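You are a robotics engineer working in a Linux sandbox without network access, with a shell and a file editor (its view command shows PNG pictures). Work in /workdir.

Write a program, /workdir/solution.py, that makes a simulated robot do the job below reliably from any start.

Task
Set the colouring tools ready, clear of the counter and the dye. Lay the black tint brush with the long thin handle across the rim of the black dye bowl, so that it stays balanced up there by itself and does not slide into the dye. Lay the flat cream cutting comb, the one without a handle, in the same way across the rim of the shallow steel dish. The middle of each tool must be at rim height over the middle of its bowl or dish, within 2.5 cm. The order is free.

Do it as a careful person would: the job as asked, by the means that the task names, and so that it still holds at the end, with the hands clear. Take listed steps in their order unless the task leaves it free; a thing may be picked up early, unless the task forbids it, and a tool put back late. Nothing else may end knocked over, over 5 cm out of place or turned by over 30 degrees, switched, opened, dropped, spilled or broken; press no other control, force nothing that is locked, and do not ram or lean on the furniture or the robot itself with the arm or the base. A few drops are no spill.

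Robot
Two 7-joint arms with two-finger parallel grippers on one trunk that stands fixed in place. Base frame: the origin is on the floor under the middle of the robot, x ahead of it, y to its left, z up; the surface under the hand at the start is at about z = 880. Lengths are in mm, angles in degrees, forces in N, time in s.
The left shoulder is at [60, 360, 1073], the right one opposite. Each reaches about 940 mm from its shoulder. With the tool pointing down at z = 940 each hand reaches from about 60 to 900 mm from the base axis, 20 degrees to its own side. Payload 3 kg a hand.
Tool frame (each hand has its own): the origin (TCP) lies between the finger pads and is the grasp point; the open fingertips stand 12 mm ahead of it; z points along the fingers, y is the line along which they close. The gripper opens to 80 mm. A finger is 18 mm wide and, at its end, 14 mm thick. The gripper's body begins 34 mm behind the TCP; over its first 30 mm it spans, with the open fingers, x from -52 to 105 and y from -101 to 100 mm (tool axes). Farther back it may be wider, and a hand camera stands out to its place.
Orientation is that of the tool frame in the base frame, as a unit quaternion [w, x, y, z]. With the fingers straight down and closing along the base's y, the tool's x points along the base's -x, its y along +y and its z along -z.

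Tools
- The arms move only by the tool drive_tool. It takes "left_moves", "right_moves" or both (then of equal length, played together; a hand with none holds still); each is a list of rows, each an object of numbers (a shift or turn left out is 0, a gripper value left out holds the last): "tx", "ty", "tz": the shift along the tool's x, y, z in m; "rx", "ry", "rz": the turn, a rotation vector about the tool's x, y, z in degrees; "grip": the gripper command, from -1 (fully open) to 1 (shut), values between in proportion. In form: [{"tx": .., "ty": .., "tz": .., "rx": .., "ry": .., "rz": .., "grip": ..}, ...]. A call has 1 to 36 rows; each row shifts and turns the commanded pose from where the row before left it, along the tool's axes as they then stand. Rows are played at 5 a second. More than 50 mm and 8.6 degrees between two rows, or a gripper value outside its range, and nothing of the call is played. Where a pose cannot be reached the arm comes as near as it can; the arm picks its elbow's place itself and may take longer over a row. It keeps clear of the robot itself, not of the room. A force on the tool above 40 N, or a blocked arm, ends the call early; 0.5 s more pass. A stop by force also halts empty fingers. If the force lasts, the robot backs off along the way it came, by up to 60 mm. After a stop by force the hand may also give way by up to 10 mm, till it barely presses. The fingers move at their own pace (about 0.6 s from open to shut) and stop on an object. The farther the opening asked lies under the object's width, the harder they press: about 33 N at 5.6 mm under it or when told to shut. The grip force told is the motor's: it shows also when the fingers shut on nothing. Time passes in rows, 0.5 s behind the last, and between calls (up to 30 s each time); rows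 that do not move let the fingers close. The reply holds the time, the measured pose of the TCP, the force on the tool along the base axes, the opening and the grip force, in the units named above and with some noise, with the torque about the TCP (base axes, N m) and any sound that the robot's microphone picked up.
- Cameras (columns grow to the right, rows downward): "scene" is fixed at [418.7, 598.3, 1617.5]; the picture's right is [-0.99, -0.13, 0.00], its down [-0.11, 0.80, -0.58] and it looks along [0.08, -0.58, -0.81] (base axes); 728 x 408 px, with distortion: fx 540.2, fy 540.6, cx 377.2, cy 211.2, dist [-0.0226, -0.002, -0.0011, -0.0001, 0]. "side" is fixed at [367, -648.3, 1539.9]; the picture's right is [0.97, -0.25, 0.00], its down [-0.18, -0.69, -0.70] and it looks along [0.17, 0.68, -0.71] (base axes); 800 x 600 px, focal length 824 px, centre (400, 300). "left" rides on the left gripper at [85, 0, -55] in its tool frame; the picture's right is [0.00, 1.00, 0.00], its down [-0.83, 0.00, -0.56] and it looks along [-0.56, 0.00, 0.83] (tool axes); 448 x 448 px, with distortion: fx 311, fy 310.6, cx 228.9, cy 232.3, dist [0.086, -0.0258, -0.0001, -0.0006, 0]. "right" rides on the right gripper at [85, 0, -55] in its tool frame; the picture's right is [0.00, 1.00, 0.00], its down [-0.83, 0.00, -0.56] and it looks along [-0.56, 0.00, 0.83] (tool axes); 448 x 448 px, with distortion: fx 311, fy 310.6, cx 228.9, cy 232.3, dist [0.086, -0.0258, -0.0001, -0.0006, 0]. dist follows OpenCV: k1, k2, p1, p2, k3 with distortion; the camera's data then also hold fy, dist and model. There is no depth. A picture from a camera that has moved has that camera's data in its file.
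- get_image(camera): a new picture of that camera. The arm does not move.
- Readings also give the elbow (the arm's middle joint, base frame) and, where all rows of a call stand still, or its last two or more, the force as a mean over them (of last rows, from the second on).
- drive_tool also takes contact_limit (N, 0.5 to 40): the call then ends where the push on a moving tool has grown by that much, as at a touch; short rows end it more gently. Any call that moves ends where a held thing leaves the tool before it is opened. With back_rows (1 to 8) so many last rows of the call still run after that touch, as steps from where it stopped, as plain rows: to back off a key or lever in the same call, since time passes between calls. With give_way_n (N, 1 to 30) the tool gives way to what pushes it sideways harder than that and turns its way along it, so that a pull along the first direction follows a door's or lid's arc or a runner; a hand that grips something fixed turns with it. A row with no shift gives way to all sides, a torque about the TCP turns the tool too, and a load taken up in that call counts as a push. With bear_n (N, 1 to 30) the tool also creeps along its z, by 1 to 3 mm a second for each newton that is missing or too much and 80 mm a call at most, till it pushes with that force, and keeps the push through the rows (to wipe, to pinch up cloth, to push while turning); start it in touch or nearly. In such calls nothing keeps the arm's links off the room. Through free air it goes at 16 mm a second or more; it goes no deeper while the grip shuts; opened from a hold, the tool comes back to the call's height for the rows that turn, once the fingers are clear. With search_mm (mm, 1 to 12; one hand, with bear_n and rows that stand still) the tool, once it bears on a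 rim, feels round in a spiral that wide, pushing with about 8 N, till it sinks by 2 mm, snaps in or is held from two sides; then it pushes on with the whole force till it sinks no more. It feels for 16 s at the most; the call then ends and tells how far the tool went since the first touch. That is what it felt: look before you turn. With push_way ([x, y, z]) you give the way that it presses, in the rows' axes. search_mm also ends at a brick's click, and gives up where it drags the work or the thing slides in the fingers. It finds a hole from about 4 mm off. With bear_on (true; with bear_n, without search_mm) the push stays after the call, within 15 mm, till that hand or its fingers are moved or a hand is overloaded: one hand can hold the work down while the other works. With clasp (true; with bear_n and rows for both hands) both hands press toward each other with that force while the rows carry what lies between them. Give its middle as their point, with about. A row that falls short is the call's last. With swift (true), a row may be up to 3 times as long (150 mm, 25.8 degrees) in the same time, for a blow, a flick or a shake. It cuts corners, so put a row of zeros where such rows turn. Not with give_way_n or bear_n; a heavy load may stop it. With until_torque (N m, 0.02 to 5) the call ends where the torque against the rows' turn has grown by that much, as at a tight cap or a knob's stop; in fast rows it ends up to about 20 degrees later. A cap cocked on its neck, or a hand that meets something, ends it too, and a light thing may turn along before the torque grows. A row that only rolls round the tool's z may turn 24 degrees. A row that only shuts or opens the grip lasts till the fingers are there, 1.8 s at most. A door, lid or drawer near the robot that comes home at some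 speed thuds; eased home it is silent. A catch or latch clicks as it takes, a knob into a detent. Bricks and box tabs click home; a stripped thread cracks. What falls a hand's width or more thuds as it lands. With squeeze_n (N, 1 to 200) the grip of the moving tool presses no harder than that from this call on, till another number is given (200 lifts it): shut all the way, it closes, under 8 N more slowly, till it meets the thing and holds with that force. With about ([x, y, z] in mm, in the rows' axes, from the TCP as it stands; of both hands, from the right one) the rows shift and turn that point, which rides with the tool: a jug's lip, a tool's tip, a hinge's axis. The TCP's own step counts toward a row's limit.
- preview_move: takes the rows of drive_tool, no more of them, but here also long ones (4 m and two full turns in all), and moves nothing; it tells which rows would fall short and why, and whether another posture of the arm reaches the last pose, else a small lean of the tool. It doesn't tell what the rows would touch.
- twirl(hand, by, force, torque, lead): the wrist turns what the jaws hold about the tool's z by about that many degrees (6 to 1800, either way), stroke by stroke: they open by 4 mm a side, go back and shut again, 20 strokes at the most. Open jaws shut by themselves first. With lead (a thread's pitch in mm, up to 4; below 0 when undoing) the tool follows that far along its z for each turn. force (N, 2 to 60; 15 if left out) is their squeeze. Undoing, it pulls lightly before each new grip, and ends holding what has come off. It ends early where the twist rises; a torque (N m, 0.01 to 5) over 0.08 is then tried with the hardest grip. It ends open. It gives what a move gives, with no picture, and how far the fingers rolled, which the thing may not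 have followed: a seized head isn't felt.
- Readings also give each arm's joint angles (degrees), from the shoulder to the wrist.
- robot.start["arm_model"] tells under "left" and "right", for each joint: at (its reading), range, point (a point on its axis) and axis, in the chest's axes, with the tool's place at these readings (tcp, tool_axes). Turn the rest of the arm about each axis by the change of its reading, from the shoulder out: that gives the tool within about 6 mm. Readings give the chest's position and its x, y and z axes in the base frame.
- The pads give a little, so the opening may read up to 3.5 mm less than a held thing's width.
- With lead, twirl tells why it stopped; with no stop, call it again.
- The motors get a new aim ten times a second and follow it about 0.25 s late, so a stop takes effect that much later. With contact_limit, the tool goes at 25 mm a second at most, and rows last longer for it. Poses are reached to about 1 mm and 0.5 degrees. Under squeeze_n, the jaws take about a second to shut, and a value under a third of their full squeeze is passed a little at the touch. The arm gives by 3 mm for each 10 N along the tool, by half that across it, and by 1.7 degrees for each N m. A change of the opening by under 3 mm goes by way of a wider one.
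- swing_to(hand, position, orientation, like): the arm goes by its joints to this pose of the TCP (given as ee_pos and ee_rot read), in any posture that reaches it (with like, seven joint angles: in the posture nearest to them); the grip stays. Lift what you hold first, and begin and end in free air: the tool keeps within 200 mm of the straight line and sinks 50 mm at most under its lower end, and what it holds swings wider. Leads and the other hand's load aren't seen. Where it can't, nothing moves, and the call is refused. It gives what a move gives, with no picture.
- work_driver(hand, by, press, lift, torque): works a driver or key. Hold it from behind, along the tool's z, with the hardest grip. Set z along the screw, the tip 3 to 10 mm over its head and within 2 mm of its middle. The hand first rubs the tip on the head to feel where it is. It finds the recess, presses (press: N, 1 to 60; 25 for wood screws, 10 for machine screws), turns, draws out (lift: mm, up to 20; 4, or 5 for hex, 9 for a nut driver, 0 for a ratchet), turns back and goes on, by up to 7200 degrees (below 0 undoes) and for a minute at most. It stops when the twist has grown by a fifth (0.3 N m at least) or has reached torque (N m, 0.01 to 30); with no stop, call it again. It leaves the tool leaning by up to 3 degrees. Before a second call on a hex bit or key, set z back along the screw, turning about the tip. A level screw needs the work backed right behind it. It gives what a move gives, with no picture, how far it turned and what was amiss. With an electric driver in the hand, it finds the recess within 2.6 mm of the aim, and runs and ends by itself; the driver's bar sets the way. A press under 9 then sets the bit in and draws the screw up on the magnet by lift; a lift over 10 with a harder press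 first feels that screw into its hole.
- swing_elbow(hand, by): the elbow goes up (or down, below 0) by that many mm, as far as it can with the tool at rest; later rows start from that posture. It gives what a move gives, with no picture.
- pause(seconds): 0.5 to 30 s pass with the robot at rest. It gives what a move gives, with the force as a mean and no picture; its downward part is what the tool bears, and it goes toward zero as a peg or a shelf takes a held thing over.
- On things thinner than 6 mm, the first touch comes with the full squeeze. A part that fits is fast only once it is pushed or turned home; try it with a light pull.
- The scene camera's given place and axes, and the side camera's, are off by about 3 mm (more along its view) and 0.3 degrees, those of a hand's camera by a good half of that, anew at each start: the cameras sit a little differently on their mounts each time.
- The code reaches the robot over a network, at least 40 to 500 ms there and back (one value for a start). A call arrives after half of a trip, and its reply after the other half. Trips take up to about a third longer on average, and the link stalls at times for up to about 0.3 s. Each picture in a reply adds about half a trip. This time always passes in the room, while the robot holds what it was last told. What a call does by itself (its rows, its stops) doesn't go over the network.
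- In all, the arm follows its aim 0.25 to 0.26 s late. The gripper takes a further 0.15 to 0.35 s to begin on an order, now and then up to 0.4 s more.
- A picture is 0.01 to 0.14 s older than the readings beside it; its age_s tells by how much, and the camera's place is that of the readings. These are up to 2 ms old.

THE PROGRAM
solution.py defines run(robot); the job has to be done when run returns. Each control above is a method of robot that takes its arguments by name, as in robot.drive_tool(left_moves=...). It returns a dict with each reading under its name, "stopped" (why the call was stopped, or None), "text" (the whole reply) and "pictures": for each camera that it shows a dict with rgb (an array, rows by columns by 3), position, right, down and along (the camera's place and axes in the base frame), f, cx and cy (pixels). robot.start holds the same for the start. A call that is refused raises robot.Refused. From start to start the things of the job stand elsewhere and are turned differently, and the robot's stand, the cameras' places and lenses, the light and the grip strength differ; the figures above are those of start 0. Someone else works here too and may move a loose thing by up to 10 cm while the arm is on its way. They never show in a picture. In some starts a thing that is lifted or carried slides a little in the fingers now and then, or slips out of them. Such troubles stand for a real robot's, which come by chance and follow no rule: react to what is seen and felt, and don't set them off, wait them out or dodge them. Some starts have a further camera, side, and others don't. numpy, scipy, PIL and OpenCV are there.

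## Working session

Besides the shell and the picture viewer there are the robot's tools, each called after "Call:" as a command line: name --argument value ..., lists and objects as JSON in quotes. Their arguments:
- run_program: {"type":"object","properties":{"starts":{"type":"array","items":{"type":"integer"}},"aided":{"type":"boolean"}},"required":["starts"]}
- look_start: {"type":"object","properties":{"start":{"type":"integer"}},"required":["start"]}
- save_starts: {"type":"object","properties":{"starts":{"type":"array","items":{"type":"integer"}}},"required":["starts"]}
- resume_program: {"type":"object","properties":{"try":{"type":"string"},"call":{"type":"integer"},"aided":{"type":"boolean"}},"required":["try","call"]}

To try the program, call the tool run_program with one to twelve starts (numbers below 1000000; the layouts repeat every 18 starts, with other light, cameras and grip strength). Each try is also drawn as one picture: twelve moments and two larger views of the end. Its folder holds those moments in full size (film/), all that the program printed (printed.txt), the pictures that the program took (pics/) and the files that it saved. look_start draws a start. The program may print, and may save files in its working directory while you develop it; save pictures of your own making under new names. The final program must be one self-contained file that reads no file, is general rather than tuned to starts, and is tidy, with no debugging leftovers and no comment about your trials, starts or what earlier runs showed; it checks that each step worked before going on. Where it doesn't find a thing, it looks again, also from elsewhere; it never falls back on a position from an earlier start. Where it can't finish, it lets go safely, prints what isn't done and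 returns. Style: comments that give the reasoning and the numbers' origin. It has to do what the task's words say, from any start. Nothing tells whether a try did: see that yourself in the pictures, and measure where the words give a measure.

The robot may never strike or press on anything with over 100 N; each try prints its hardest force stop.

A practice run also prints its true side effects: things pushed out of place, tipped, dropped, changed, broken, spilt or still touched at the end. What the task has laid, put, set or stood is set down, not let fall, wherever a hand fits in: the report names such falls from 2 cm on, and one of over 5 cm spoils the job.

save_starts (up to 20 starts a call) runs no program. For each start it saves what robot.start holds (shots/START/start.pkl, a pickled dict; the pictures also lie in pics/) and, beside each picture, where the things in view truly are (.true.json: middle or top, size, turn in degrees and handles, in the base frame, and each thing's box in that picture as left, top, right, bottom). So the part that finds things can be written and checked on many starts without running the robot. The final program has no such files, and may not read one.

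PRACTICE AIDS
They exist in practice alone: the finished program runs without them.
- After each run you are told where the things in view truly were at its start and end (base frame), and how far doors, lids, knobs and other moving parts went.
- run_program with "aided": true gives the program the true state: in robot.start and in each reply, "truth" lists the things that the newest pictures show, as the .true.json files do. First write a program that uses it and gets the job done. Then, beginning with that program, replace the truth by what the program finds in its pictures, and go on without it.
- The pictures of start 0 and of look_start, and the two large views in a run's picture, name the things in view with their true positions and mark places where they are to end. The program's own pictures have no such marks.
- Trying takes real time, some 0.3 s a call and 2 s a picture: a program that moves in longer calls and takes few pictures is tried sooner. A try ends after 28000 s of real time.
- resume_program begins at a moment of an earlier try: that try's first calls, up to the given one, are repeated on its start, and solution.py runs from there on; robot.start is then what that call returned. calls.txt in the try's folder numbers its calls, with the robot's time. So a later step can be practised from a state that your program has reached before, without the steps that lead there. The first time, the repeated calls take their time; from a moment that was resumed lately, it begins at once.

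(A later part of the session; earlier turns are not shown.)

Call:
run_program --starts '[45,67,61,70,54,56,58,59,60,62]' --aided true

```text
start 45: the program ran to its end; ended at 279 s after 148 calls; force stops 0; side effects: none; picture: runs/013_start45/film.png
truly, at the start (base frame, mm): tint brush middle [600.0, -180.0, 884.0], turned -90.0 degrees; tint bowl middle [730.0, -130.0, 908.0], turned -90.0 degrees; cutting comb middle [604.0, 329.0, 882.0], turned -78.0 degrees; coin dish middle [726.0, 83.0, 895.0], turned 98.0 degrees; power strip switch middle [479.0, -267.0, 849.0], turned to 14.0 degrees (shut -14.0, open 14.0); pomade lid middle [779.0, 285.0, 1071.0], turned -90.0 degrees; power adapter middle [459.0, -364.0, 848.0], turned -90.0 degrees; phone charger middle [456.0, -307.0, 838.0], turned -90.0 degrees; pomade tin middle [779.0, 285.0, 1057.0], turned -90.0 degrees; orange hair clip jaw middle [589.0, 102.0, 892.0], turned to -0.0 degrees (shut 0.0, open 30.0); lid middle [765.0, 204.0, 1004.0], turned -124.0 degrees; lamp plug middle [463.0, -418.0, 850.0], turned -90.0 degrees; tin lid middle [785.0, 294.0, 1037.0], turned -122.0 degrees; hair clip middle [590.0, 100.0, 881.0], turned -65.0 degrees; alum stick middle [808.0, 338.0, 1056.0], turned -90.0 degrees; lotion bottle middle [765.0, 204.0, 944.0], turned -124.0 degrees
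truly, at the end (base frame, mm): tint brush middle [729.0, -128.0, 940.0], turned -90.0 degrees; tint bowl middle [730.0, -130.0, 908.0], turned -90.0 degrees; cutting comb middle [723.0, 85.0, 913.0], turned 131.0 degrees; coin dish middle [726.0, 83.0, 895.0], turned 98.0 degrees; pomade lid middle [779.0, 285.0, 1071.0], turned -90.0 degrees; black hair clipper taper lever middle [631.0, 514.0, 907.0], turned to -0.0 degrees (shut 0.0, open 50.0); pomade tin middle [779.0, 285.0, 1057.0], turned -90.0 degrees; black hair clipper middle [600.0, 532.0, 900.0], turned -170.0 degrees; lid middle [778.0, 436.0, 1010.0], turned -119.0 degrees; lamp plug middle [463.0, -418.0, 850.0], turned -90.0 degrees; black hair clipper switch middle [590.0, 584.0, 920.0], slid to -0.0 (shut 0.0, open 9.0); power adapter middle [459.0, -364.0, 848.0], turned -90.0 degrees; tin lid middle [785.0, 294.0, 1037.0], turned -122.0 degrees; alum stick middle [808.0, 338.0, 1056.0], turned -90.0 degrees; phone charger middle [456.0, -307.0, 838.0], turned -90.0 degrees; power strip switch middle [479.0, -267.0, 849.0], turned to 14.0 degrees (shut -14.0, open 14.0)
truly, parts that move: power strip switch turns from -14 (shut) to 14 (open) degrees: 14 at the start, 14 to 14 on the way, 14 at the end; orange hair clip jaw turns from 0 (shut) to 30 (open) degrees: -0 at the start, -0 to -0 on the way, -0 at the end; black hair clipper taper lever turns from 0 (shut) to 50 (open) degrees: -0 at the start, -0 to -0 on the way, -0 at the end; black hair clipper switch slides from 0 (shut) to 9 (open) mm: -0 at the start, -0 to -0 on the way, -0 at the end; hair spray can button slides from 0 (shut) to 3 (open) mm: -0 at the start, -0 to -0 on the way, -0 at the end; shallow plywood drawer slides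 from 0 (shut) to 260 (open) mm: 0 at the start, 0 to 0 on the way, 0 at the end

start 67: the program ran to its end; ended at 457 s after 250 calls; force stops 0; side effects: none; picture: runs/013_start67/film.png
truly, at the start (base frame, mm): tint brush middle [550.0, -280.0, 884.0], turned -90.0 degrees; tint bowl middle [680.0, -230.0, 908.0], turned -90.0 degrees; cutting comb middle [593.0, 195.0, 882.0], turned -78.0 degrees; coin dish middle [644.0, -19.0, 895.0], turned 87.0 degrees; pomade lid middle [729.0, 185.0, 1071.0], turned -90.0 degrees; pomade tin middle [729.0, 185.0, 1057.0], turned -90.0 degrees; lid middle [715.0, 104.0, 1004.0], turned -124.0 degrees; tin lid middle [735.0, 194.0, 1037.0], turned -122.0 degrees; hair spray can button middle [832.0, 68.0, 1149.0], slid to -0.0 (shut 0.0, open 3.0); alum stick middle [758.0, 238.0, 1056.0], turned -90.0 degrees; lotion bottle middle [715.0, 104.0, 944.0], turned -124.0 degrees; hair spray can middle [832.0, 68.0, 1010.0], turned -123.0 degrees; milk powder tin middle [735.0, 194.0, 959.0], turned -122.0 degrees; handled comb middle [817.0, 243.0, 987.0], turned -30.0 degrees; handled comb middle [840.0, 264.0, 1003.0], turned -33.0 degrees; lid middle [728.0, 336.0, 1010.0], turned -119.0 degrees
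truly, at the end (base frame, mm): tint brush middle [678.0, -224.0, 940.0], turned -65.0 degrees; tint bowl middle [680.0, -230.0, 908.0], turned -90.0 degrees; cutting comb middle [646.0, -19.0, 913.0], turned -70.0 degrees; coin dish middle [644.0, -19.0, 895.0], turned 87.0 degrees; black hair clipper middle [550.0, 432.0, 900.0], turned -170.0 degrees; lid middle [728.0, 336.0, 1010.0], turned -119.0 degrees; pomade lid middle [729.0, 185.0, 1071.0], turned -90.0 degrees; alum stick middle [758.0, 238.0, 1056.0], turned -90.0 degrees; pomade tin middle [729.0, 185.0, 1057.0], turned -90.0 degrees; power strip switch middle [429.0, -367.0, 849.0], turned to 14.0 degrees (shut -14.0, open 14.0); tin lid middle [735.0, 194.0, 1037.0], turned -122.0 degrees; power adapter middle [409.0, -464.0, 848.0], turned -90.0 degrees; clipper oil bottle middle [728.0, 336.0, 949.0], turned -119.0 degrees; phone charger middle [406.0, -407.0, 838.0], turned -90.0 degrees; lamp plug middle [413.0, -518.0, 850.0], turned -90.0 degrees; milk powder tin middle [735.0, 194.0, 959.0], turned -122.0 degrees
truly, parts that move: hair spray can button slides from 0 (shut) to 3 (open) mm: -0 at the start, -0 to -0 on the way, -0 at the end; power strip switch turns from -14 (shut) to 14 (open) degrees: 14 at the start, 14 to 14 on the way, 14 at the end; orange hair clip jaw turns from 0 (shut) to 30 (open) degrees: -0 at the start, -0 to -0 on the way, -0 at the end; black hair clipper taper lever turns from 0 (shut) to 50 (open) degrees: -0 at the start, -0 to -0 on the way, -0 at the end; black hair clipper switch slides from 0 (shut) to 9 (open) mm: -0 at the start, -0 to -0 on the way, -0 at the end; shallow plywood drawer slides from 0 (shut) to 260 (open) mm: 0 at the start, 0 to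 0 on the way, 0 at the end
The cutting comb is not laid yet: the left arm was stopped: stopped in row 14 (left hand): the held thing left the tool; the commanded pose is now the measured one.
The survey failed: the left arm fell short.

start 61: the program ran to its end; ended at 598 s after 310 calls; force stops 0; side effects: none; picture: runs/013_start61/film.png
truly, at the start (base frame, mm): tint brush middle [600.0, -180.0, 884.0], turned -90.0 degrees; tint bowl middle [730.0, -130.0, 908.0], turned -90.0 degrees; cutting comb middle [634.0, 260.0, 882.0], turned -78.0 degrees; coin dish middle [816.0, 47.0, 895.0], turned 92.0 degrees; pomade lid middle [779.0, 285.0, 1071.0], turned -90.0 degrees; pomade tin middle [779.0, 285.0, 1057.0], turned -90.0 degrees; lid middle [765.0, 204.0, 1004.0], turned -124.0 degrees; tin lid middle [785.0, 294.0, 1037.0], turned -122.0 degrees; alum stick middle [808.0, 338.0, 1056.0], turned -90.0 degrees; power strip switch middle [479.0, -267.0, 849.0], turned to 14.0 degrees (shut -14.0, open 14.0); lotion bottle middle [765.0, 204.0, 944.0], turned -124.0 degrees; power adapter middle [459.0, -364.0, 848.0], turned -90.0 degrees; phone charger middle [456.0, -307.0, 838.0], turned -90.0 degrees; orange hair clip jaw middle [589.0, 102.0, 892.0], turned to -0.0 degrees (shut 0.0, open 30.0); milk powder tin middle [785.0, 294.0, 959.0], turned -122.0 degrees; hair clip middle [590.0, 100.0, 881.0], turned -65.0 degrees
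truly, at the end (base frame, mm): tint brush middle [727.0, -130.0, 940.0], turned -90.0 degrees; tint bowl middle [730.0, -130.0, 908.0], turned -90.0 degrees; cutting comb middle [816.0, 47.0, 913.0], turned -160.0 degrees; coin dish middle [816.0, 47.0, 895.0], turned 92.0 degrees; pomade lid middle [779.0, 285.0, 1071.0], turned -90.0 degrees; pomade tin middle [779.0, 285.0, 1057.0], turned -90.0 degrees; black hair clipper taper lever middle [631.0, 514.0, 907.0], turned to -0.0 degrees (shut 0.0, open 50.0); lid middle [778.0, 436.0, 1010.0], turned -119.0 degrees; black hair clipper middle [600.0, 532.0, 900.0], turned -170.0 degrees; lamp plug middle [463.0, -418.0, 850.0], turned -90.0 degrees; black hair clipper switch middle [590.0, 584.0, 920.0], slid to -0.0 (shut 0.0, open 9.0); power adapter middle [459.0, -364.0, 848.0], turned -90.0 degrees; tin lid middle [785.0, 294.0, 1037.0], turned -122.0 degrees; alum stick middle [808.0, 338.0, 1056.0], turned -90.0 degrees; phone charger middle [456.0, -307.0, 838.0], turned -90.0 degrees; power strip switch middle [479.0, -267.0, 849.0], turned to 14.0 degrees (shut -14.0, open 14.0)
truly, parts that move: power strip switch turns from -14 (shut) to 14 (open) degrees: 14 at the start, 14 to 14 on the way, 14 at the end; orange hair clip jaw turns from 0 (shut) to 30 (open) degrees: -0 at the start, -0 to -0 on the way, -0 at the end; hair spray can button slides from 0 (shut) to 3 (open) mm: -0 at the start, -0 to -0 on the way, -0 at the end; black hair clipper taper lever turns from 0 (shut) to 50 (open) degrees: -0 at the start, -0 to -0 on the way, -0 at the end; black hair clipper switch slides from 0 (shut) to 9 (open) mm: -0 at the start, -0 to -0 on the way, -0 at the end; shallow plywood drawer slides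 from 0 (shut) to 260 (open) mm: 0 at the start, 0 to 0 on the way, 0 at the end
The cutting comb is not laid yet: it has been moved.
The cutting comb is not laid yet: the left arm was stopped: stopped in row 8 (left hand): the held thing left the tool; the commanded pose is now the measured one.

start 70: the program ran to its end; ended at 576 s after 333 calls; force stops 0; side effects: none; picture: runs/013_start70/film.png
truly, at the start (base frame, mm): tint brush middle [650.0, -280.0, 884.0], turned -90.0 degrees; tint bowl middle [780.0, -230.0, 908.0], turned -90.0 degrees; cutting comb middle [677.0, 188.0, 882.0], turned -78.0 degrees; coin dish middle [811.0, -3.0, 895.0], turned 179.0 degrees; power strip switch middle [529.0, -367.0, 849.0], turned to 14.0 degrees (shut -14.0, open 14.0); pomade lid middle [829.0, 185.0, 1071.0], turned -90.0 degrees; phone charger middle [506.0, -407.0, 838.0], turned -90.0 degrees; pomade tin middle [829.0, 185.0, 1057.0], turned -90.0 degrees; tin lid middle [835.0, 194.0, 1037.0], turned -122.0 degrees; power adapter middle [509.0, -464.0, 848.0], turned -90.0 degrees; alum stick middle [858.0, 238.0, 1056.0], turned -90.0 degrees; lid middle [815.0, 104.0, 1004.0], turned -124.0 degrees; lid middle [828.0, 336.0, 1010.0], turned -119.0 degrees; lamp plug middle [513.0, -518.0, 850.0], turned -90.0 degrees; black hair clipper taper lever middle [681.0, 414.0, 907.0], turned to -0.0 degrees (shut 0.0, open 50.0); orange hair clip jaw middle [639.0, 2.0, 892.0], turned to -0.0 degrees (shut 0.0, open 30.0)
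truly, at the end (base frame, mm): tint brush middle [778.0, -228.0, 940.0], turned -84.0 degrees; tint bowl middle [780.0, -230.0, 908.0], turned -90.0 degrees; cutting comb middle [810.0, -4.0, 913.0], turned -5.0 degrees; coin dish middle [811.0, -3.0, 895.0], turned 178.0 degrees; black hair clipper middle [650.0, 432.0, 900.0], turned -170.0 degrees; black hair clipper taper lever middle [681.0, 414.0, 907.0], turned to -0.0 degrees (shut 0.0, open 50.0); power strip switch middle [529.0, -367.0, 849.0], turned to 14.0 degrees (shut -14.0, open 14.0); power adapter middle [509.0, -464.0, 848.0], turned -90.0 degrees; phone charger middle [506.0, -407.0, 838.0], turned -90.0 degrees; lamp plug middle [513.0, -518.0, 850.0], turned -90.0 degrees; lid middle [828.0, 336.0, 1010.0], turned -119.0 degrees; pomade lid middle [829.0, 185.0, 1071.0], turned -90.0 degrees; alum stick middle [858.0, 238.0, 1056.0], turned -90.0 degrees; pomade tin middle [829.0, 185.0, 1057.0], turned -90.0 degrees; tin lid middle [835.0, 194.0, 1037.0], turned -122.0 degrees; clipper oil bottle middle [828.0, 336.0, 949.0], turned -119.0 degrees
truly, parts that move: power strip switch turns from -14 (shut) to 14 (open) degrees: 14 at the start, 14 to 14 on the way, 14 at the end; black hair clipper taper lever turns from 0 (shut) to 50 (open) degrees: -0 at the start, -0 to -0 on the way, -0 at the end; orange hair clip jaw turns from 0 (shut) to 30 (open) degrees: -0 at the start, -0 to -0 on the way, -0 at the end; black hair clipper switch slides from 0 (shut) to 9 (open) mm: -0 at the start, -0 to -0 on the way, -0 at the end; hair spray can button slides from 0 (shut) to 3 (open) mm: -0 at the start, -0 to -0 on the way, -0 at the end; shallow plywood drawer slides from 0 (shut) to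 260 (open) mm: 0 at the start, 0 to 0 on the way, 0 at the end
The cutting comb is not laid yet: it has been moved.
The tint brush is not laid yet: the right arm was stopped: stopped in row 8 (right hand): the held thing left the tool; the commanded pose is now the measured one.

start 54: the program ran to its end; ended at 253 s after 140 calls; force stops 0; side effects: none; picture: runs/013_start54/film.png
truly, at the start (base frame, mm): tint brush middle [550.0, -230.0, 884.0], turned -90.0 degrees; tint bowl middle [680.0, -180.0, 908.0], turned -90.0 degrees; cutting comb middle [530.0, 256.0, 882.0], turned -78.0 degrees; coin dish middle [694.0, 4.0, 895.0], turned -93.0 degrees; pomade lid middle [729.0, 235.0, 1071.0], turned -90.0 degrees; pomade tin middle [729.0, 235.0, 1057.0], turned -90.0 degrees; lid middle [715.0, 154.0, 1004.0], turned -124.0 degrees; tin lid middle [735.0, 244.0, 1037.0], turned -122.0 degrees; orange hair clip jaw middle [539.0, 52.0, 892.0], turned to -0.0 degrees (shut 0.0, open 30.0); alum stick middle [758.0, 288.0, 1056.0], turned -90.0 degrees; hair clip middle [540.0, 50.0, 881.0], turned -65.0 degrees; lotion bottle middle [715.0, 154.0, 944.0], turned -124.0 degrees; milk powder tin middle [735.0, 244.0, 959.0], turned -122.0 degrees; hair spray can button middle [832.0, 118.0, 1149.0], slid to -0.0 (shut 0.0, open 3.0); clipper oil bottle middle [728.0, 386.0, 949.0], turned -119.0 degrees; black hair clipper taper lever middle [581.0, 464.0, 907.0], turned to -0.0 degrees (shut 0.0, open 50.0)
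truly, at the end (base frame, mm): tint brush middle [678.0, -182.0, 940.0], turned -90.0 degrees; tint bowl middle [680.0, -180.0, 908.0], turned -90.0 degrees; cutting comb middle [692.0, 4.0, 913.0], turned -55.0 degrees; coin dish middle [694.0, 4.0, 895.0], turned -93.0 degrees; black hair clipper switch middle [540.0, 534.0, 920.0], slid to -0.0 (shut 0.0, open 9.0); black hair clipper taper lever middle [581.0, 464.0, 907.0], turned to -0.0 degrees (shut 0.0, open 50.0); black hair clipper middle [550.0, 482.0, 900.0], turned -170.0 degrees; pomade lid middle [729.0, 235.0, 1071.0], turned -90.0 degrees; alum stick middle [758.0, 288.0, 1056.0], turned -90.0 degrees; pomade tin middle [729.0, 235.0, 1057.0], turned -90.0 degrees; tin lid middle [735.0, 244.0, 1037.0], turned -122.0 degrees; clipper oil bottle middle [728.0, 386.0, 949.0], turned -119.0 degrees; power adapter middle [409.0, -414.0, 848.0], turned -90.0 degrees; lamp plug middle [413.0, -468.0, 850.0], turned -90.0 degrees; power strip switch middle [429.0, -317.0, 849.0], turned to 14.0 degrees (shut -14.0, open 14.0); phone charger middle [406.0, -357.0, 838.0], turned -90.0 degrees
truly, parts that move: orange hair clip jaw turns from 0 (shut) to 30 (open) degrees: -0 at the start, -0 to -0 on the way, -0 at the end; hair spray can button slides from 0 (shut) to 3 (open) mm: -0 at the start, -0 to -0 on the way, -0 at the end; black hair clipper taper lever turns from 0 (shut) to 50 (open) degrees: -0 at the start, -0 to -0 on the way, -0 at the end; power strip switch turns from -14 (shut) to 14 (open) degrees: 14 at the start, 14 to 14 on the way, 14 at the end; black hair clipper switch slides from 0 (shut) to 9 (open) mm: -0 at the start, -0 to -0 on the way, -0 at the end; shallow plywood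 drawer slides from 0 (shut) to 260 (open) mm: 0 at the start, 0 to 0 on the way, 0 at the end

start 56: the program ran to its end; ended at 534 s after 302 calls; force stops 0; side effects: none; picture: runs/013_start56/film.png
truly, at the start (base frame, mm): tint brush middle [550.0, -230.0, 884.0], turned -90.0 degrees; tint bowl middle [680.0, -180.0, 908.0], turned -90.0 degrees; cutting comb middle [566.0, 235.0, 882.0], turned -78.0 degrees; coin dish middle [766.0, -12.0, 895.0], turned 1.0 degrees; pomade lid middle [729.0, 235.0, 1071.0], turned -90.0 degrees; lid middle [715.0, 154.0, 1004.0], turned -124.0 degrees; pomade tin middle [729.0, 235.0, 1057.0], turned -90.0 degrees; tin lid middle [735.0, 244.0, 1037.0], turned -122.0 degrees; orange hair clip jaw middle [539.0, 52.0, 892.0], turned to -0.0 degrees (shut 0.0, open 30.0); hair clip middle [540.0, 50.0, 881.0], turned -65.0 degrees; lotion bottle middle [715.0, 154.0, 944.0], turned -124.0 degrees; alum stick middle [758.0, 288.0, 1056.0], turned -90.0 degrees; milk powder tin middle [735.0, 244.0, 959.0], turned -122.0 degrees; hair spray can button middle [832.0, 117.0, 1149.0], slid to -0.0 (shut 0.0, open 3.0); lid middle [728.0, 386.0, 1010.0], turned -119.0 degrees; power strip switch middle [429.0, -317.0, 849.0], turned to 14.0 degrees (shut -14.0, open 14.0)
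truly, at the end (base frame, mm): tint brush middle [680.0, -180.0, 940.0], turned -90.0 degrees; tint bowl middle [680.0, -180.0, 908.0], turned -90.0 degrees; cutting comb middle [767.0, -14.0, 913.0], turned 20.0 degrees; coin dish middle [766.0, -12.0, 895.0], turned 0.0 degrees; lid middle [728.0, 386.0, 1010.0], turned -119.0 degrees; black hair clipper switch middle [540.0, 534.0, 920.0], slid to -0.0 (shut 0.0, open 9.0); black hair clipper taper lever middle [581.0, 464.0, 907.0], turned to -0.0 degrees (shut 0.0, open 50.0); pomade lid middle [729.0, 235.0, 1071.0], turned -90.0 degrees; black hair clipper middle [550.0, 482.0, 900.0], turned -170.0 degrees; alum stick middle [758.0, 288.0, 1056.0], turned -90.0 degrees; pomade tin middle [729.0, 235.0, 1057.0], turned -90.0 degrees; tin lid middle [735.0, 244.0, 1037.0], turned -122.0 degrees; power adapter middle [408.0, -414.0, 848.0], turned -90.0 degrees; clipper oil bottle middle [728.0, 386.0, 949.0], turned -119.0 degrees; lamp plug middle [413.0, -468.0, 850.0], turned -90.0 degrees; power strip switch middle [429.0, -317.0, 849.0], turned to 14.0 degrees (shut -14.0, open 14.0)
truly, parts that move: orange hair clip jaw turns from 0 (shut) to 30 (open) degrees: -0 at the start, -0 to -0 on the way, -0 at the end; hair spray can button slides from 0 (shut) to 3 (open) mm: -0 at the start, -0 to -0 on the way, -0 at the end; power strip switch turns from -14 (shut) to 14 (open) degrees: 14 at the start, 14 to 14 on the way, 14 at the end; black hair clipper switch slides from 0 (shut) to 9 (open) mm: -0 at the start, -0 to -0 on the way, -0 at the end; black hair clipper taper lever turns from 0 (shut) to 50 (open) degrees: -0 at the start, -0 to -0 on the way, -0 at the end; shallow plywood drawer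 slides from 0 (shut) to 260 (open) mm: 0 at the start, 0 to 0 on the way, 0 at the end
The tint brush is not laid yet: a finger came down on something.
The tint brush is not laid yet: the right arm was stopped: stopped in row 3 (right hand): the held thing left the tool; the commanded pose is now the measured one.

start 58: the program ran to its end; ended at 249 s after 145 calls; force stops 0; side effects: none; picture: runs/013_start58/film.png
truly, at the start (base frame, mm): tint brush middle [600.0, -230.0, 884.0], turned -90.0 degrees; tint bowl middle [730.0, -180.0, 908.0], turned -90.0 degrees; cutting comb middle [560.0, 241.0, 882.0], turned -78.0 degrees; coin dish middle [793.0, -20.0, 895.0], turned 83.0 degrees; pomade lid middle [779.0, 235.0, 1071.0], turned -90.0 degrees; pomade tin middle [779.0, 235.0, 1057.0], turned -90.0 degrees; lid middle [765.0, 154.0, 1004.0], turned -124.0 degrees; tin lid middle [785.0, 244.0, 1037.0], turned -122.0 degrees; alum stick middle [808.0, 288.0, 1056.0], turned -90.0 degrees; lotion bottle middle [765.0, 154.0, 944.0], turned -124.0 degrees; milk powder tin middle [785.0, 244.0, 959.0], turned -122.0 degrees; hair spray can button middle [882.0, 117.0, 1149.0], slid to -0.0 (shut 0.0, open 3.0); orange hair clip jaw middle [589.0, 52.0, 892.0], turned to -0.0 degrees (shut 0.0, open 30.0); lid middle [778.0, 386.0, 1010.0], turned -119.0 degrees; hair clip middle [590.0, 50.0, 881.0], turned -65.0 degrees; hair spray can middle [882.0, 117.0, 1010.0], turned -123.0 degrees
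truly, at the end (base frame, mm): tint brush middle [729.0, -181.0, 940.0], turned -90.0 degrees; tint bowl middle [730.0, -180.0, 908.0], turned -90.0 degrees; cutting comb middle [794.0, -21.0, 913.0], turned -156.0 degrees; coin dish middle [793.0, -20.0, 895.0], turned 83.0 degrees; black hair clipper switch middle [590.0, 534.0, 920.0], slid to -0.0 (shut 0.0, open 9.0); black hair clipper middle [600.0, 482.0, 900.0], turned -170.0 degrees; black hair clipper taper lever middle [631.0, 464.0, 907.0], turned to -0.0 degrees (shut 0.0, open 50.0); lid middle [778.0, 386.0, 1010.0], turned -119.0 degrees; power adapter middle [458.0, -414.0, 848.0], turned -90.0 degrees; lamp plug middle [463.0, -468.0, 850.0], turned -90.0 degrees; pomade lid middle [779.0, 235.0, 1071.0], turned -90.0 degrees; power strip switch middle [479.0, -317.0, 849.0], turned to 14.0 degrees (shut -14.0, open 14.0); phone charger middle [456.0, -357.0, 838.0], turned -90.0 degrees; pomade tin middle [779.0, 235.0, 1057.0], turned -90.0 degrees; alum stick middle [808.0, 288.0, 1056.0], turned -90.0 degrees; tin lid middle [785.0, 244.0, 1037.0], turned -122.0 degrees
truly, parts that move: hair spray can button slides from 0 (shut) to 3 (open) mm: -0 at the start, -0 to -0 on the way, -0 at the end; orange hair clip jaw turns from 0 (shut) to 30 (open) degrees: -0 at the start, -0 to -0 on the way, -0 at the end; power strip switch turns from -14 (shut) to 14 (open) degrees: 14 at the start, 14 to 14 on the way, 14 at the end; black hair clipper switch slides from 0 (shut) to 9 (open) mm: -0 at the start, -0 to -0 on the way, -0 at the end; black hair clipper taper lever turns from 0 (shut) to 50 (open) degrees: -0 at the start, -0 to -0 on the way, -0 at the end; shallow plywood drawer slides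 from 0 (shut) to 260 (open) mm: 0 at the start, 0 to 0 on the way, 0 at the end

start 59: the program ran to its end; ended at 330 s after 188 calls; force stops 0; side effects: none; picture: runs/013_start59/film.png
truly, at the start (base frame, mm): tint brush middle [650.0, -230.0, 884.0], turned -90.0 degrees; tint bowl middle [780.0, -180.0, 908.0], turned -90.0 degrees; cutting comb middle [587.0, 265.0, 882.0], turned -78.0 degrees; coin dish middle [831.0, -6.0, 895.0], turned 80.0 degrees; power strip switch middle [529.0, -317.0, 849.0], turned to 14.0 degrees (shut -14.0, open 14.0); orange hair clip jaw middle [639.0, 52.0, 892.0], turned to -0.0 degrees (shut 0.0, open 30.0); hair clip middle [640.0, 50.0, 881.0], turned -65.0 degrees; phone charger middle [506.0, -357.0, 838.0], turned -90.0 degrees; power adapter middle [509.0, -414.0, 848.0], turned -90.0 degrees; lid middle [815.0, 154.0, 1004.0], turned -124.0 degrees; lamp plug middle [513.0, -468.0, 850.0], turned -90.0 degrees; pomade lid middle [829.0, 235.0, 1071.0], turned -90.0 degrees; pomade tin middle [829.0, 235.0, 1057.0], turned -90.0 degrees; tin lid middle [835.0, 244.0, 1037.0], turned -122.0 degrees; lotion bottle middle [815.0, 154.0, 944.0], turned -124.0 degrees; milk powder tin middle [835.0, 244.0, 959.0], turned -122.0 degrees
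truly, at the end (base frame, mm): tint brush middle [778.0, -179.0, 940.0], turned -90.0 degrees; tint bowl middle [780.0, -180.0, 908.0], turned -90.0 degrees; cutting comb middle [829.0, -6.0, 913.0], turned 0.0 degrees; coin dish middle [831.0, -6.0, 895.0], turned 81.0 degrees; black hair clipper switch middle [640.0, 534.0, 920.0], slid to -0.0 (shut 0.0, open 9.0); black hair clipper middle [650.0, 482.0, 900.0], turned -170.0 degrees; power adapter middle [509.0, -414.0, 848.0], turned -90.0 degrees; black hair clipper taper lever middle [681.0, 464.0, 907.0], turned to -0.0 degrees (shut 0.0, open 50.0); lamp plug middle [513.0, -468.0, 850.0], turned -90.0 degrees; power strip switch middle [529.0, -317.0, 849.0], turned to 14.0 degrees (shut -14.0, open 14.0); phone charger middle [506.0, -357.0, 838.0], turned -90.0 degrees; lid middle [828.0, 386.0, 1010.0], turned -119.0 degrees; pomade lid middle [829.0, 235.0, 1071.0], turned -90.0 degrees; pomade tin middle [829.0, 235.0, 1057.0], turned -90.0 degrees; alum stick middle [858.0, 288.0, 1056.0], turned -90.0 degrees; tin lid middle [835.0, 244.0, 1037.0], turned -122.0 degrees
truly, parts that move: power strip switch turns from -14 (shut) to 14 (open) degrees: 14 at the start, 14 to 14 on the way, 14 at the end; orange hair clip jaw turns from 0 (shut) to 30 (open) degrees: -0 at the start, -0 to -0 on the way, -0 at the end; black hair clipper switch slides from 0 (shut) to 9 (open) mm: -0 at the start, -0 to -0 on the way, -0 at the end; black hair clipper taper lever turns from 0 (shut) to 50 (open) degrees: -0 at the start, -0 to -0 on the way, -0 at the end; hair spray can button slides from 0 (shut) to 3 (open) mm: -0 at the start, -0 to -0 on the way, -0 at the end; shallow plywood drawer slides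 from 0 (shut) to 260 (open) mm: 0 at the start, 0 to 0 on the way, 0 at the end
The cutting comb is not laid yet: a finger came down on something.

start 60: the program ran to its end; ended at 570 s after 367 calls; force stops 1, the hardest at 40 N; side effects: none; picture: runs/013_start60/film.png
truly, at the start (base frame, mm): tint brush middle [600.0, -180.0, 884.0], turned -90.0 degrees; tint bowl middle [730.0, -130.0, 908.0], turned -90.0 degrees; cutting comb middle [555.0, 274.0, 882.0], turned -78.0 degrees; coin dish middle [732.0, 71.0, 895.0], turned 39.0 degrees; power strip switch middle [479.0, -267.0, 849.0], turned to 14.0 degrees (shut -14.0, open 14.0); phone charger middle [456.0, -307.0, 838.0], turned -90.0 degrees; power adapter middle [458.0, -364.0, 848.0], turned -90.0 degrees; orange hair clip jaw middle [589.0, 102.0, 892.0], turned to -0.0 degrees (shut 0.0, open 30.0); hair clip middle [590.0, 100.0, 881.0], turned -65.0 degrees; lamp plug middle [463.0, -418.0, 850.0], turned -90.0 degrees; pomade lid middle [779.0, 285.0, 1071.0], turned -90.0 degrees; lid middle [765.0, 204.0, 1004.0], turned -124.0 degrees; pomade tin middle [779.0, 285.0, 1057.0], turned -90.0 degrees; tin lid middle [785.0, 294.0, 1037.0], turned -122.0 degrees; lotion bottle middle [765.0, 204.0, 944.0], turned -124.0 degrees; alum stick middle [808.0, 338.0, 1056.0], turned -90.0 degrees
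truly, at the end (base frame, mm): tint brush middle [731.0, -129.0, 940.0], turned -79.0 degrees; tint bowl middle [730.0, -130.0, 908.0], turned -90.0 degrees; cutting comb middle [732.0, 67.0, 913.0], turned -70.0 degrees; coin dish middle [732.0, 71.0, 895.0], turned 39.0 degrees; pomade lid middle [779.0, 285.0, 1071.0], turned -90.0 degrees; black hair clipper taper lever middle [631.0, 514.0, 907.0], turned to -0.0 degrees (shut 0.0, open 50.0); pomade tin middle [779.0, 285.0, 1057.0], turned -90.0 degrees; black hair clipper middle [600.0, 532.0, 900.0], turned -170.0 degrees; lid middle [778.0, 436.0, 1010.0], turned -119.0 degrees; lamp plug middle [463.0, -418.0, 850.0], turned -90.0 degrees; power adapter middle [458.0, -364.0, 848.0], turned -90.0 degrees; tin lid middle [785.0, 294.0, 1037.0], turned -122.0 degrees; alum stick middle [808.0, 338.0, 1056.0], turned -90.0 degrees; phone charger middle [456.0, -307.0, 838.0], turned -90.0 degrees; power strip switch middle [479.0, -267.0, 849.0], turned to 14.0 degrees (shut -14.0, open 14.0); lid middle [765.0, 204.0, 1004.0], turned -124.0 degrees
truly, parts that move: power strip switch turns from -14 (shut) to 14 (open) degrees: 14 at the start, 14 to 14 on the way, 14 at the end; orange hair clip jaw turns from 0 (shut) to 30 (open) degrees: -0 at the start, -0 to -0 on the way, -0 at the end; black hair clipper taper lever turns from 0 (shut) to 50 (open) degrees: -0 at the start, -0 to -0 on the way, -0 at the end; black hair clipper switch slides from 0 (shut) to 9 (open) mm: -0 at the start, -0 to -0 on the way, -0 at the end; hair spray can button slides from 0 (shut) to 3 (open) mm: -0 at the start, -0 to -0 on the way, -0 at the end; shallow plywood drawer slides from 0 (shut) to 260 (open) mm: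 0 at the start, 0 to 0 on the way, 0 at the end
The tint brush is not laid yet: the right arm was stopped: stopped in row 9 (right hand): the held thing left the tool; the commanded pose is now the measured one.
The tint brush is not laid yet: the fingers did not close on it.

start 62: the program ran to its end; ended at 748 s after 441 calls; force stops 0; side effects: none; picture: runs/013_start62/film.png
truly, at the start (base frame, mm): tint brush middle [600.0, -230.0, 884.0], turned -90.0 degrees; tint bowl middle [730.0, -180.0, 908.0], turned -90.0 degrees; cutting comb middle [603.0, 258.0, 882.0], turned -78.0 degrees; coin dish middle [681.0, -9.0, 895.0], turned -90.0 degrees; pomade lid middle [779.0, 235.0, 1071.0], turned -90.0 degrees; pomade tin middle [779.0, 235.0, 1057.0], turned -90.0 degrees; lid middle [765.0, 154.0, 1004.0], turned -124.0 degrees; tin lid middle [785.0, 244.0, 1037.0], turned -122.0 degrees; power strip switch middle [479.0, -317.0, 849.0], turned to 14.0 degrees (shut -14.0, open 14.0); alum stick middle [808.0, 288.0, 1056.0], turned -90.0 degrees; orange hair clip jaw middle [589.0, 52.0, 892.0], turned to -0.0 degrees (shut 0.0, open 30.0); lotion bottle middle [765.0, 154.0, 944.0], turned -124.0 degrees; hair clip middle [590.0, 50.0, 881.0], turned -65.0 degrees; hair spray can button middle [882.0, 117.0, 1149.0], slid to -0.0 (shut 0.0, open 3.0); phone charger middle [456.0, -357.0, 838.0], turned -90.0 degrees; power adapter middle [458.0, -414.0, 848.0], turned -90.0 degrees
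truly, at the end (base frame, mm): tint brush middle [730.0, -178.0, 940.0], turned -85.0 degrees; tint bowl middle [730.0, -180.0, 908.0], turned -90.0 degrees; cutting comb middle [681.0, -11.0, 913.0], turned -5.0 degrees; coin dish middle [681.0, -9.0, 895.0], turned -90.0 degrees; black hair clipper middle [600.0, 482.0, 900.0], turned -170.0 degrees; black hair clipper taper lever middle [631.0, 464.0, 907.0], turned to -0.0 degrees (shut 0.0, open 50.0); lid middle [778.0, 386.0, 1010.0], turned -119.0 degrees; power adapter middle [458.0, -414.0, 848.0], turned -90.0 degrees; lamp plug middle [463.0, -468.0, 850.0], turned -90.0 degrees; pomade lid middle [779.0, 235.0, 1071.0], turned -90.0 degrees; power strip switch middle [479.0, -317.0, 849.0], turned to 14.0 degrees (shut -14.0, open 14.0); phone charger middle [456.0, -357.0, 838.0], turned -90.0 degrees; pomade tin middle [779.0, 235.0, 1057.0], turned -90.0 degrees; alum stick middle [808.0, 288.0, 1056.0], turned -90.0 degrees; tin lid middle [785.0, 244.0, 1037.0], turned -122.0 degrees; clipper oil bottle middle [778.0, 386.0, 949.0], turned -119.0 degrees
truly, parts that move: power strip switch turns from -14 (shut) to 14 (open) degrees: 14 at the start, 14 to 14 on the way, 14 at the end; orange hair clip jaw turns from 0 (shut) to 30 (open) degrees: -0 at the start, -0 to -0 on the way, -0 at the end; hair spray can button slides from 0 (shut) to 3 (open) mm: -0 at the start, -0 to -0 on the way, -0 at the end; black hair clipper taper lever turns from 0 (shut) to 50 (open) degrees: -0 at the start, -0 to -0 on the way, -0 at the end; black hair clipper switch slides from 0 (shut) to 9 (open) mm: -0 at the start, -0 to -0 on the way, -0 at the end; shallow plywood drawer slides from 0 (shut) to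 260 (open) mm: 0 at the start, 0 to 0 on the way, 0 at the end
The cutting comb is not laid yet: the left arm was stopped: stopped in row 8 (left hand): the held thing left the tool; the commanded pose is now the measured one.
The cutting comb is not laid yet: the left arm was stopped: stopped in row 9 (left hand): the held thing left the tool; the commanded pose is now the measured one.
The tint brush is not laid yet: the right arm was stopped: stopped in row 11 (right hand): the held thing left the tool; the commanded pose is now the measured one.
```

```bash
cd /workdir; for s in 67 60 62 56 61 70; do echo == $s; grep -E 'TRUTH|PRINT|PLAN|STILL|left the tool|limit|PROPPED' runs/013_start$s/log.txt | sed 's/stopped in row/row/; s/the held thing left the tool/OUT/; s/; the commanded.*//' | cut -c1-150 | grep -v 'PRINT.*OUT' | head -40; done
```

```text
== 67
PLAN 1.4s ('left', (75, 0), 'tilt', 10, 10, ([594., 195., 880., 102.]), 39, ([ 646.,  -20.,  911., -175.]))
   TRUTH #46 cutting comb [593. 196. 955. -78.   0.]
   #47 t90.1 left n36 [537.0, 156.3, 966.7] F [-0.1, -0.4, -0.1] w 0.1 20.0 row 14 (left hand): OUT 
   TRUTH #47 cutting comb [ 500.  151.  882. -104.    0.]
PRINT The survey failed: the left arm fell short.
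PLAN 0.9s ('right', (0, 0), 'tilt', 0, 0, ([502., 152., 880.,  76.]), 17, ([646., -19., 911., 110.]))
   TRUTH #154 cutting comb [ 502.  151.  954. -104.    0.]
   TRUTH #155 cutting comb [647. -19. 953. -70.   0.]
   TRUTH #156 cutting comb [646. -19. 927. -70.   0.]
   TRUTH #157 cutting comb [646. -19. 913. -70.   0.]
STILL True
PLAN 0.6s ('right', (60, 0), 'tilt', 0, 0, ([ 555., -282.,  880.,  -90.]), 9, ([ 680., -229.,  936.,  -65.]))
   TRUTH #210 tint brush [ 552. -278.  980.  -89.    0.]
   TRUTH #211 tint brush [ 678. -226.  978.  -65.    3.]
   TRUTH #212 tint brush [ 678. -225.  947.  -65.    8.]
   TRUTH #213 tint brush [ 677. -224.  940.  -65.    0.]
STILL True
== 60
PLAN 1.1s ('left', (0, 180), 'tilt', 0, 0, ([557., 275., 880., -78.]), 18, ([732.,  69., 911., -70.]))
   TRUTH #49 cutting comb [556. 274. 953. -78.   0.]
   TRUTH #50 cutting comb [732.  68. 953. -70.   0.]
   TRUTH #51 cutting comb [732.  67. 931. -70.   0.]
   TRUTH #52 cutting comb [733.  69. 913. -70.   0.]
STILL True
PLAN 0.4s ('right', (60, 180), 'tilt', 0, 0, ([ 602., -181.,  880.,   90.]), 9, ([ 731., -131.,  936.,   90.]))
   TRUTH #109 tint brush [ 603. -179.  884.  -89.    0.]
   TRUTH #110 tint brush [ 600. -179.  982.  -89.    0.]
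   #111 t192.5 right n9 [731.0, -189.8, 989.1] F [-0.2, -0.3, 0.6] w 0.0 33.3 row 9 (right hand): OUT 
   TRUTH #111 tint brush [ 643. -196.  884.  -80.    0.]
PLAN 0.5s ('right', (60, 0), 'tilt', 0, 0, ([ 643., -197.,  880.,  -80.]), 8, ([ 731., -131.,  936.,  -80.]))
   #216 t350.8 right n2 [653.8, -251.6, 892.3] F [0.2, -0.4, 0.7] w 40.4 0.1 row 1 (right hand): the force on the tool passed its limit at 40 N (the r
PRINT The tint brush is not laid yet: the fingers did not close on it.
PLAN 0.3s ('right', (70, 180), 'tilt', 0, 0, ([ 643., -197.,  880.,  100.]), 8, ([ 730., -132.,  936.,  100.]))
   TRUTH #324 tint brush [ 642. -197.  973.  -79.    6.]
   TRUTH #325 tint brush [ 730. -135.  972.  -80.    7.]
   TRUTH #326 tint brush [ 731. -131.  971.  -80.    7.]
   TRUTH #327 tint brush [ 731. -129.  946.  -80.    7.]
   TRUTH #328 tint brush [ 730. -128.  940.  -79.    1.]
STILL True
== 62
PLAN 1.2s ('left', (45, 180), 'tilt', 0, 0, ([602., 254., 880., -78.]), 26, ([ 682.,  -12.,  911., -150.]))
   #45 t79.9 left n9 [592.3, 298.4, 939.5] F [0.1, 0.1, -1.6] w 0.0 22.6 row 8 (left hand): OUT 
PLAN 0.5s ('left', (60, 180), 'tilt', 0, 0, ([600., 255., 880., -77.]), 18, ([682., -12., 911.,  -5.]))
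   TRUTH #141 cutting comb [599. 258. 882. -77.   0.]
   #142 t241.0 left n9 [586.4, 314.2, 954.0] F [-0.4, -0.1, 0.4] w 0.0 25.5 row 9 (left hand): OUT 
PLAN 1.2s ('left', (45, 180), 'tilt', 0, 0, ([597., 256., 880., -76.]), 19, ([682., -12., 911.,  -5.]))
   TRUTH #241 cutting comb [596. 259. 882. -76.   0.]
   TRUTH #242 cutting comb [597. 258. 955. -76.   0.]
   TRUTH #243 cutting comb [681. -12. 954.  -5.   0.]
   TRUTH #244 cutting comb [681. -11. 930.  -5.   0.]
   TRUTH #245 cutting comb [681. -11. 913.  -5.   0.]
STILL True
PLAN 0.3s ('right', (60, 180), 'tilt', 0, 0, ([ 602., -231.,  880.,   89.]), 9, ([ 730., -183.,  936.,   90.]))
   #298 t520.1 right n13 [600.9, -290.8, 960.9] F [-0.4, 0.1, 0.8] w 0.0 25.2 row 11 (right hand): OUT 
   TRUTH #298 tint brush [ 604. -233.  884.  -89.    0.]
PLAN 0.4s ('right', (60, 0), 'tilt', 0, 0, ([ 605., -234.,  880.,  -90.]), 9, ([ 730., -182.,  936.,  -85.]))
   TRUTH #399 tint brush [ 605. -230.  981.  -90.    0.]
   TRUTH #400 tint brush [ 730. -179.  980.  -85.    0.]
   TRUTH #401 tint brush [ 730. -178.  955.  -85.    0.]
   TRUTH #402 tint brush [ 730. -178.  940.  -85.    0.]
STILL True
== 56
PLAN 0.9s ('left', (75, 180), 'tilt', 0, 0, ([565., 234., 880., -78.]), 23, ([766., -14., 911.,  20.]))
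   TRUTH #46 cutting comb [566. 234. 947. -78.   5.]
   TRUTH #47 cutting comb [766. -13. 940.  20.   8.]
   TRUTH #48 cutting comb [767. -13. 919.  20.   6.]
   TRUTH #49 cutting comb [767. -13. 913.  20.   0.]
STILL True
PLAN 0.5s ('right', (60, 180), 'tilt', 0, 0, ([ 551., -230.,  880.,   90.]), 9, ([ 679., -183.,  936.,   90.]))
   TRUTH #95 tint brush [ 493. -278.  884.  -90.    0.]
PRINT The tint brush is not laid yet: a finger came down on something.
PLAN 0.5s ('right', (60, 0), 'tilt', 0, 0, ([ 494., -278.,  880.,  -90.]), 13, ([ 679., -182.,  936.,  -80.]))
   TRUTH #148 tint brush [ 495. -288.  936.  -91.   33.]
   #149 t282.7 right n13 [498.6, -336.8, 989.6] F [0.0, 0.7, -0.8] w 0.0 22.2 row 3 (right hand): OUT 
   TRUTH #149 tint brush [ 492. -309.  884.  -92.    0.]
PLAN 0.4s ('right', (70, 180), 'tilt', 0, 0, ([ 493., -309.,  880.,   88.]), 14, ([ 679., -183.,  936.,   90.]))
   TRUTH #258 tint brush [ 493. -307.  982.  -92.    0.]
   TRUTH #259 tint brush [ 680. -179.  981.  -90.    0.]
   TRUTH #260 tint brush [ 679. -181.  957.  -90.    0.]
   TRUTH #261 tint brush [ 680. -180.  940.  -90.    0.]
STILL True
== 61
PLAN 1.6s ('left', (75, 0), 'tilt', 20, 20, ([632., 260., 880., 102.]), 48, ([ 813.,   46.,  911., -160.]))
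   TRUTH #41 cutting comb [649. 195. 882. -77.   0.]
PRINT The cutting comb is not laid yet: it has been moved.
PLAN 1.2s ('left', (-75, 180), 'tilt', 10, 10, ([646., 195., 880., -77.]), 20, ([ 813.,   46.,  911., -155.]))
   #103 t206.9 left n9 [663.1, 119.7, 942.2] F [-0.3, -1.1, 0.0] w 0.0 32.5 row 8 (left hand): OUT 
PLAN 1.0s ('right', (-75, 0), 'tilt', -10, -10, ([644., 194., 880., 103.]), 20, ([813.,  46., 911.,  20.]))
   TRUTH #205 cutting comb [645. 194. 882. -78.   0.]
   TRUTH #206 cutting comb [643. 196. 956. -78.   1.]
   TRUTH #207 cutting comb [ 815.   44.  955. -160.    1.]
   TRUTH #208 cutting comb [ 816.   45.  931. -160.    1.]
   TRUTH #209 cutting comb [ 816.   47.  913. -160.    0.]
STILL True
PLAN 0.5s ('right', (60, 180), 'tilt', 0, 0, ([ 599., -180.,  880.,   90.]), 9, ([ 728., -132.,  936.,   90.]))
   TRUTH #262 tint brush [ 597. -180.  960.  -89.   17.]
   TRUTH #263 tint brush [ 727. -130.  959.  -90.   17.]
   TRUTH #264 tint brush [ 728. -133.  958.  -90.   16.]
   TRUTH #265 tint brush [ 728. -131.  944.  -90.    5.]
   TRUTH #266 tint brush [ 728. -130.  940.  -90.    0.]
STILL True
== 70
PLAN 1.5s ('left', (75, 0), 'tilt', 10, 10, ([675., 186., 880., 102.]), 42, ([ 810.,   -5.,  911., -185.]))
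   TRUTH #37 cutting comb [737. 163. 882. -80.   0.]
PRINT The cutting comb is not laid yet: it has been moved.
PLAN 0.7s None
PLAN 0.7s None
PLAN 1.5s ('left', (75, 270), 'tilt', -20, -20, ([735., 162., 880.,  10.]), 7, ([636., 184., 880.,  10.]))
   TRUTH #83 cutting comb [672. 175. 882. -81.   0.]
PLAN 1.8s ('left', (75, 0), 'tilt', 10, 10, ([670., 173., 880.,  98.]), 42, ([ 811.,   -5.,  911., -185.]))
   TRUTH #129 cutting comb [668. 174. 882. -82.   0.]
   TRUTH #130 cutting comb [670. 175. 954. -82.   0.]
   TRUTH #131 cutting comb [623.  29. 954. 120.   1.]
   TRUTH #132 cutting comb [809.  -2. 948.  -5.   4.]
   TRUTH #133 cutting comb [809.  -4. 924.  -5.   4.]
   TRUTH #134 cutting comb [809.  -5. 913.  -5.   0.]
STILL True
PLAN 0.4s ('right', (60, 180), 'tilt', 0, 0, ([ 653., -282.,  880.,   91.]), 9, ([ 778., -230.,  936.,   90.]))
   #188 t358.1 right n13 [653.0, -341.3, 934.6] F [-0.1, 1.4, -0.8] w 0.2 31.3 row 8 (right hand): OUT 
   TRUTH #188 tint brush [ 654. -279.  884.  -89.    0.]
PLAN 0.4s ('right', (60, 0), 'tilt', 0, 0, ([ 655., -280.,  880.,  -88.]), 9, ([ 778., -230.,  936.,  -85.]))
   TRUTH #292 tint brush [ 655. -278.  981.  -88.    0.]
   TRUTH #293 tint brush [ 778. -227.  980.  -84.    0.]
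   TRUTH #294 tint brush [ 778. -227.  956.  -84.    0.]
   TRUTH #295 tint brush [ 778. -228.  940.  -84.    0.]
STILL True
```

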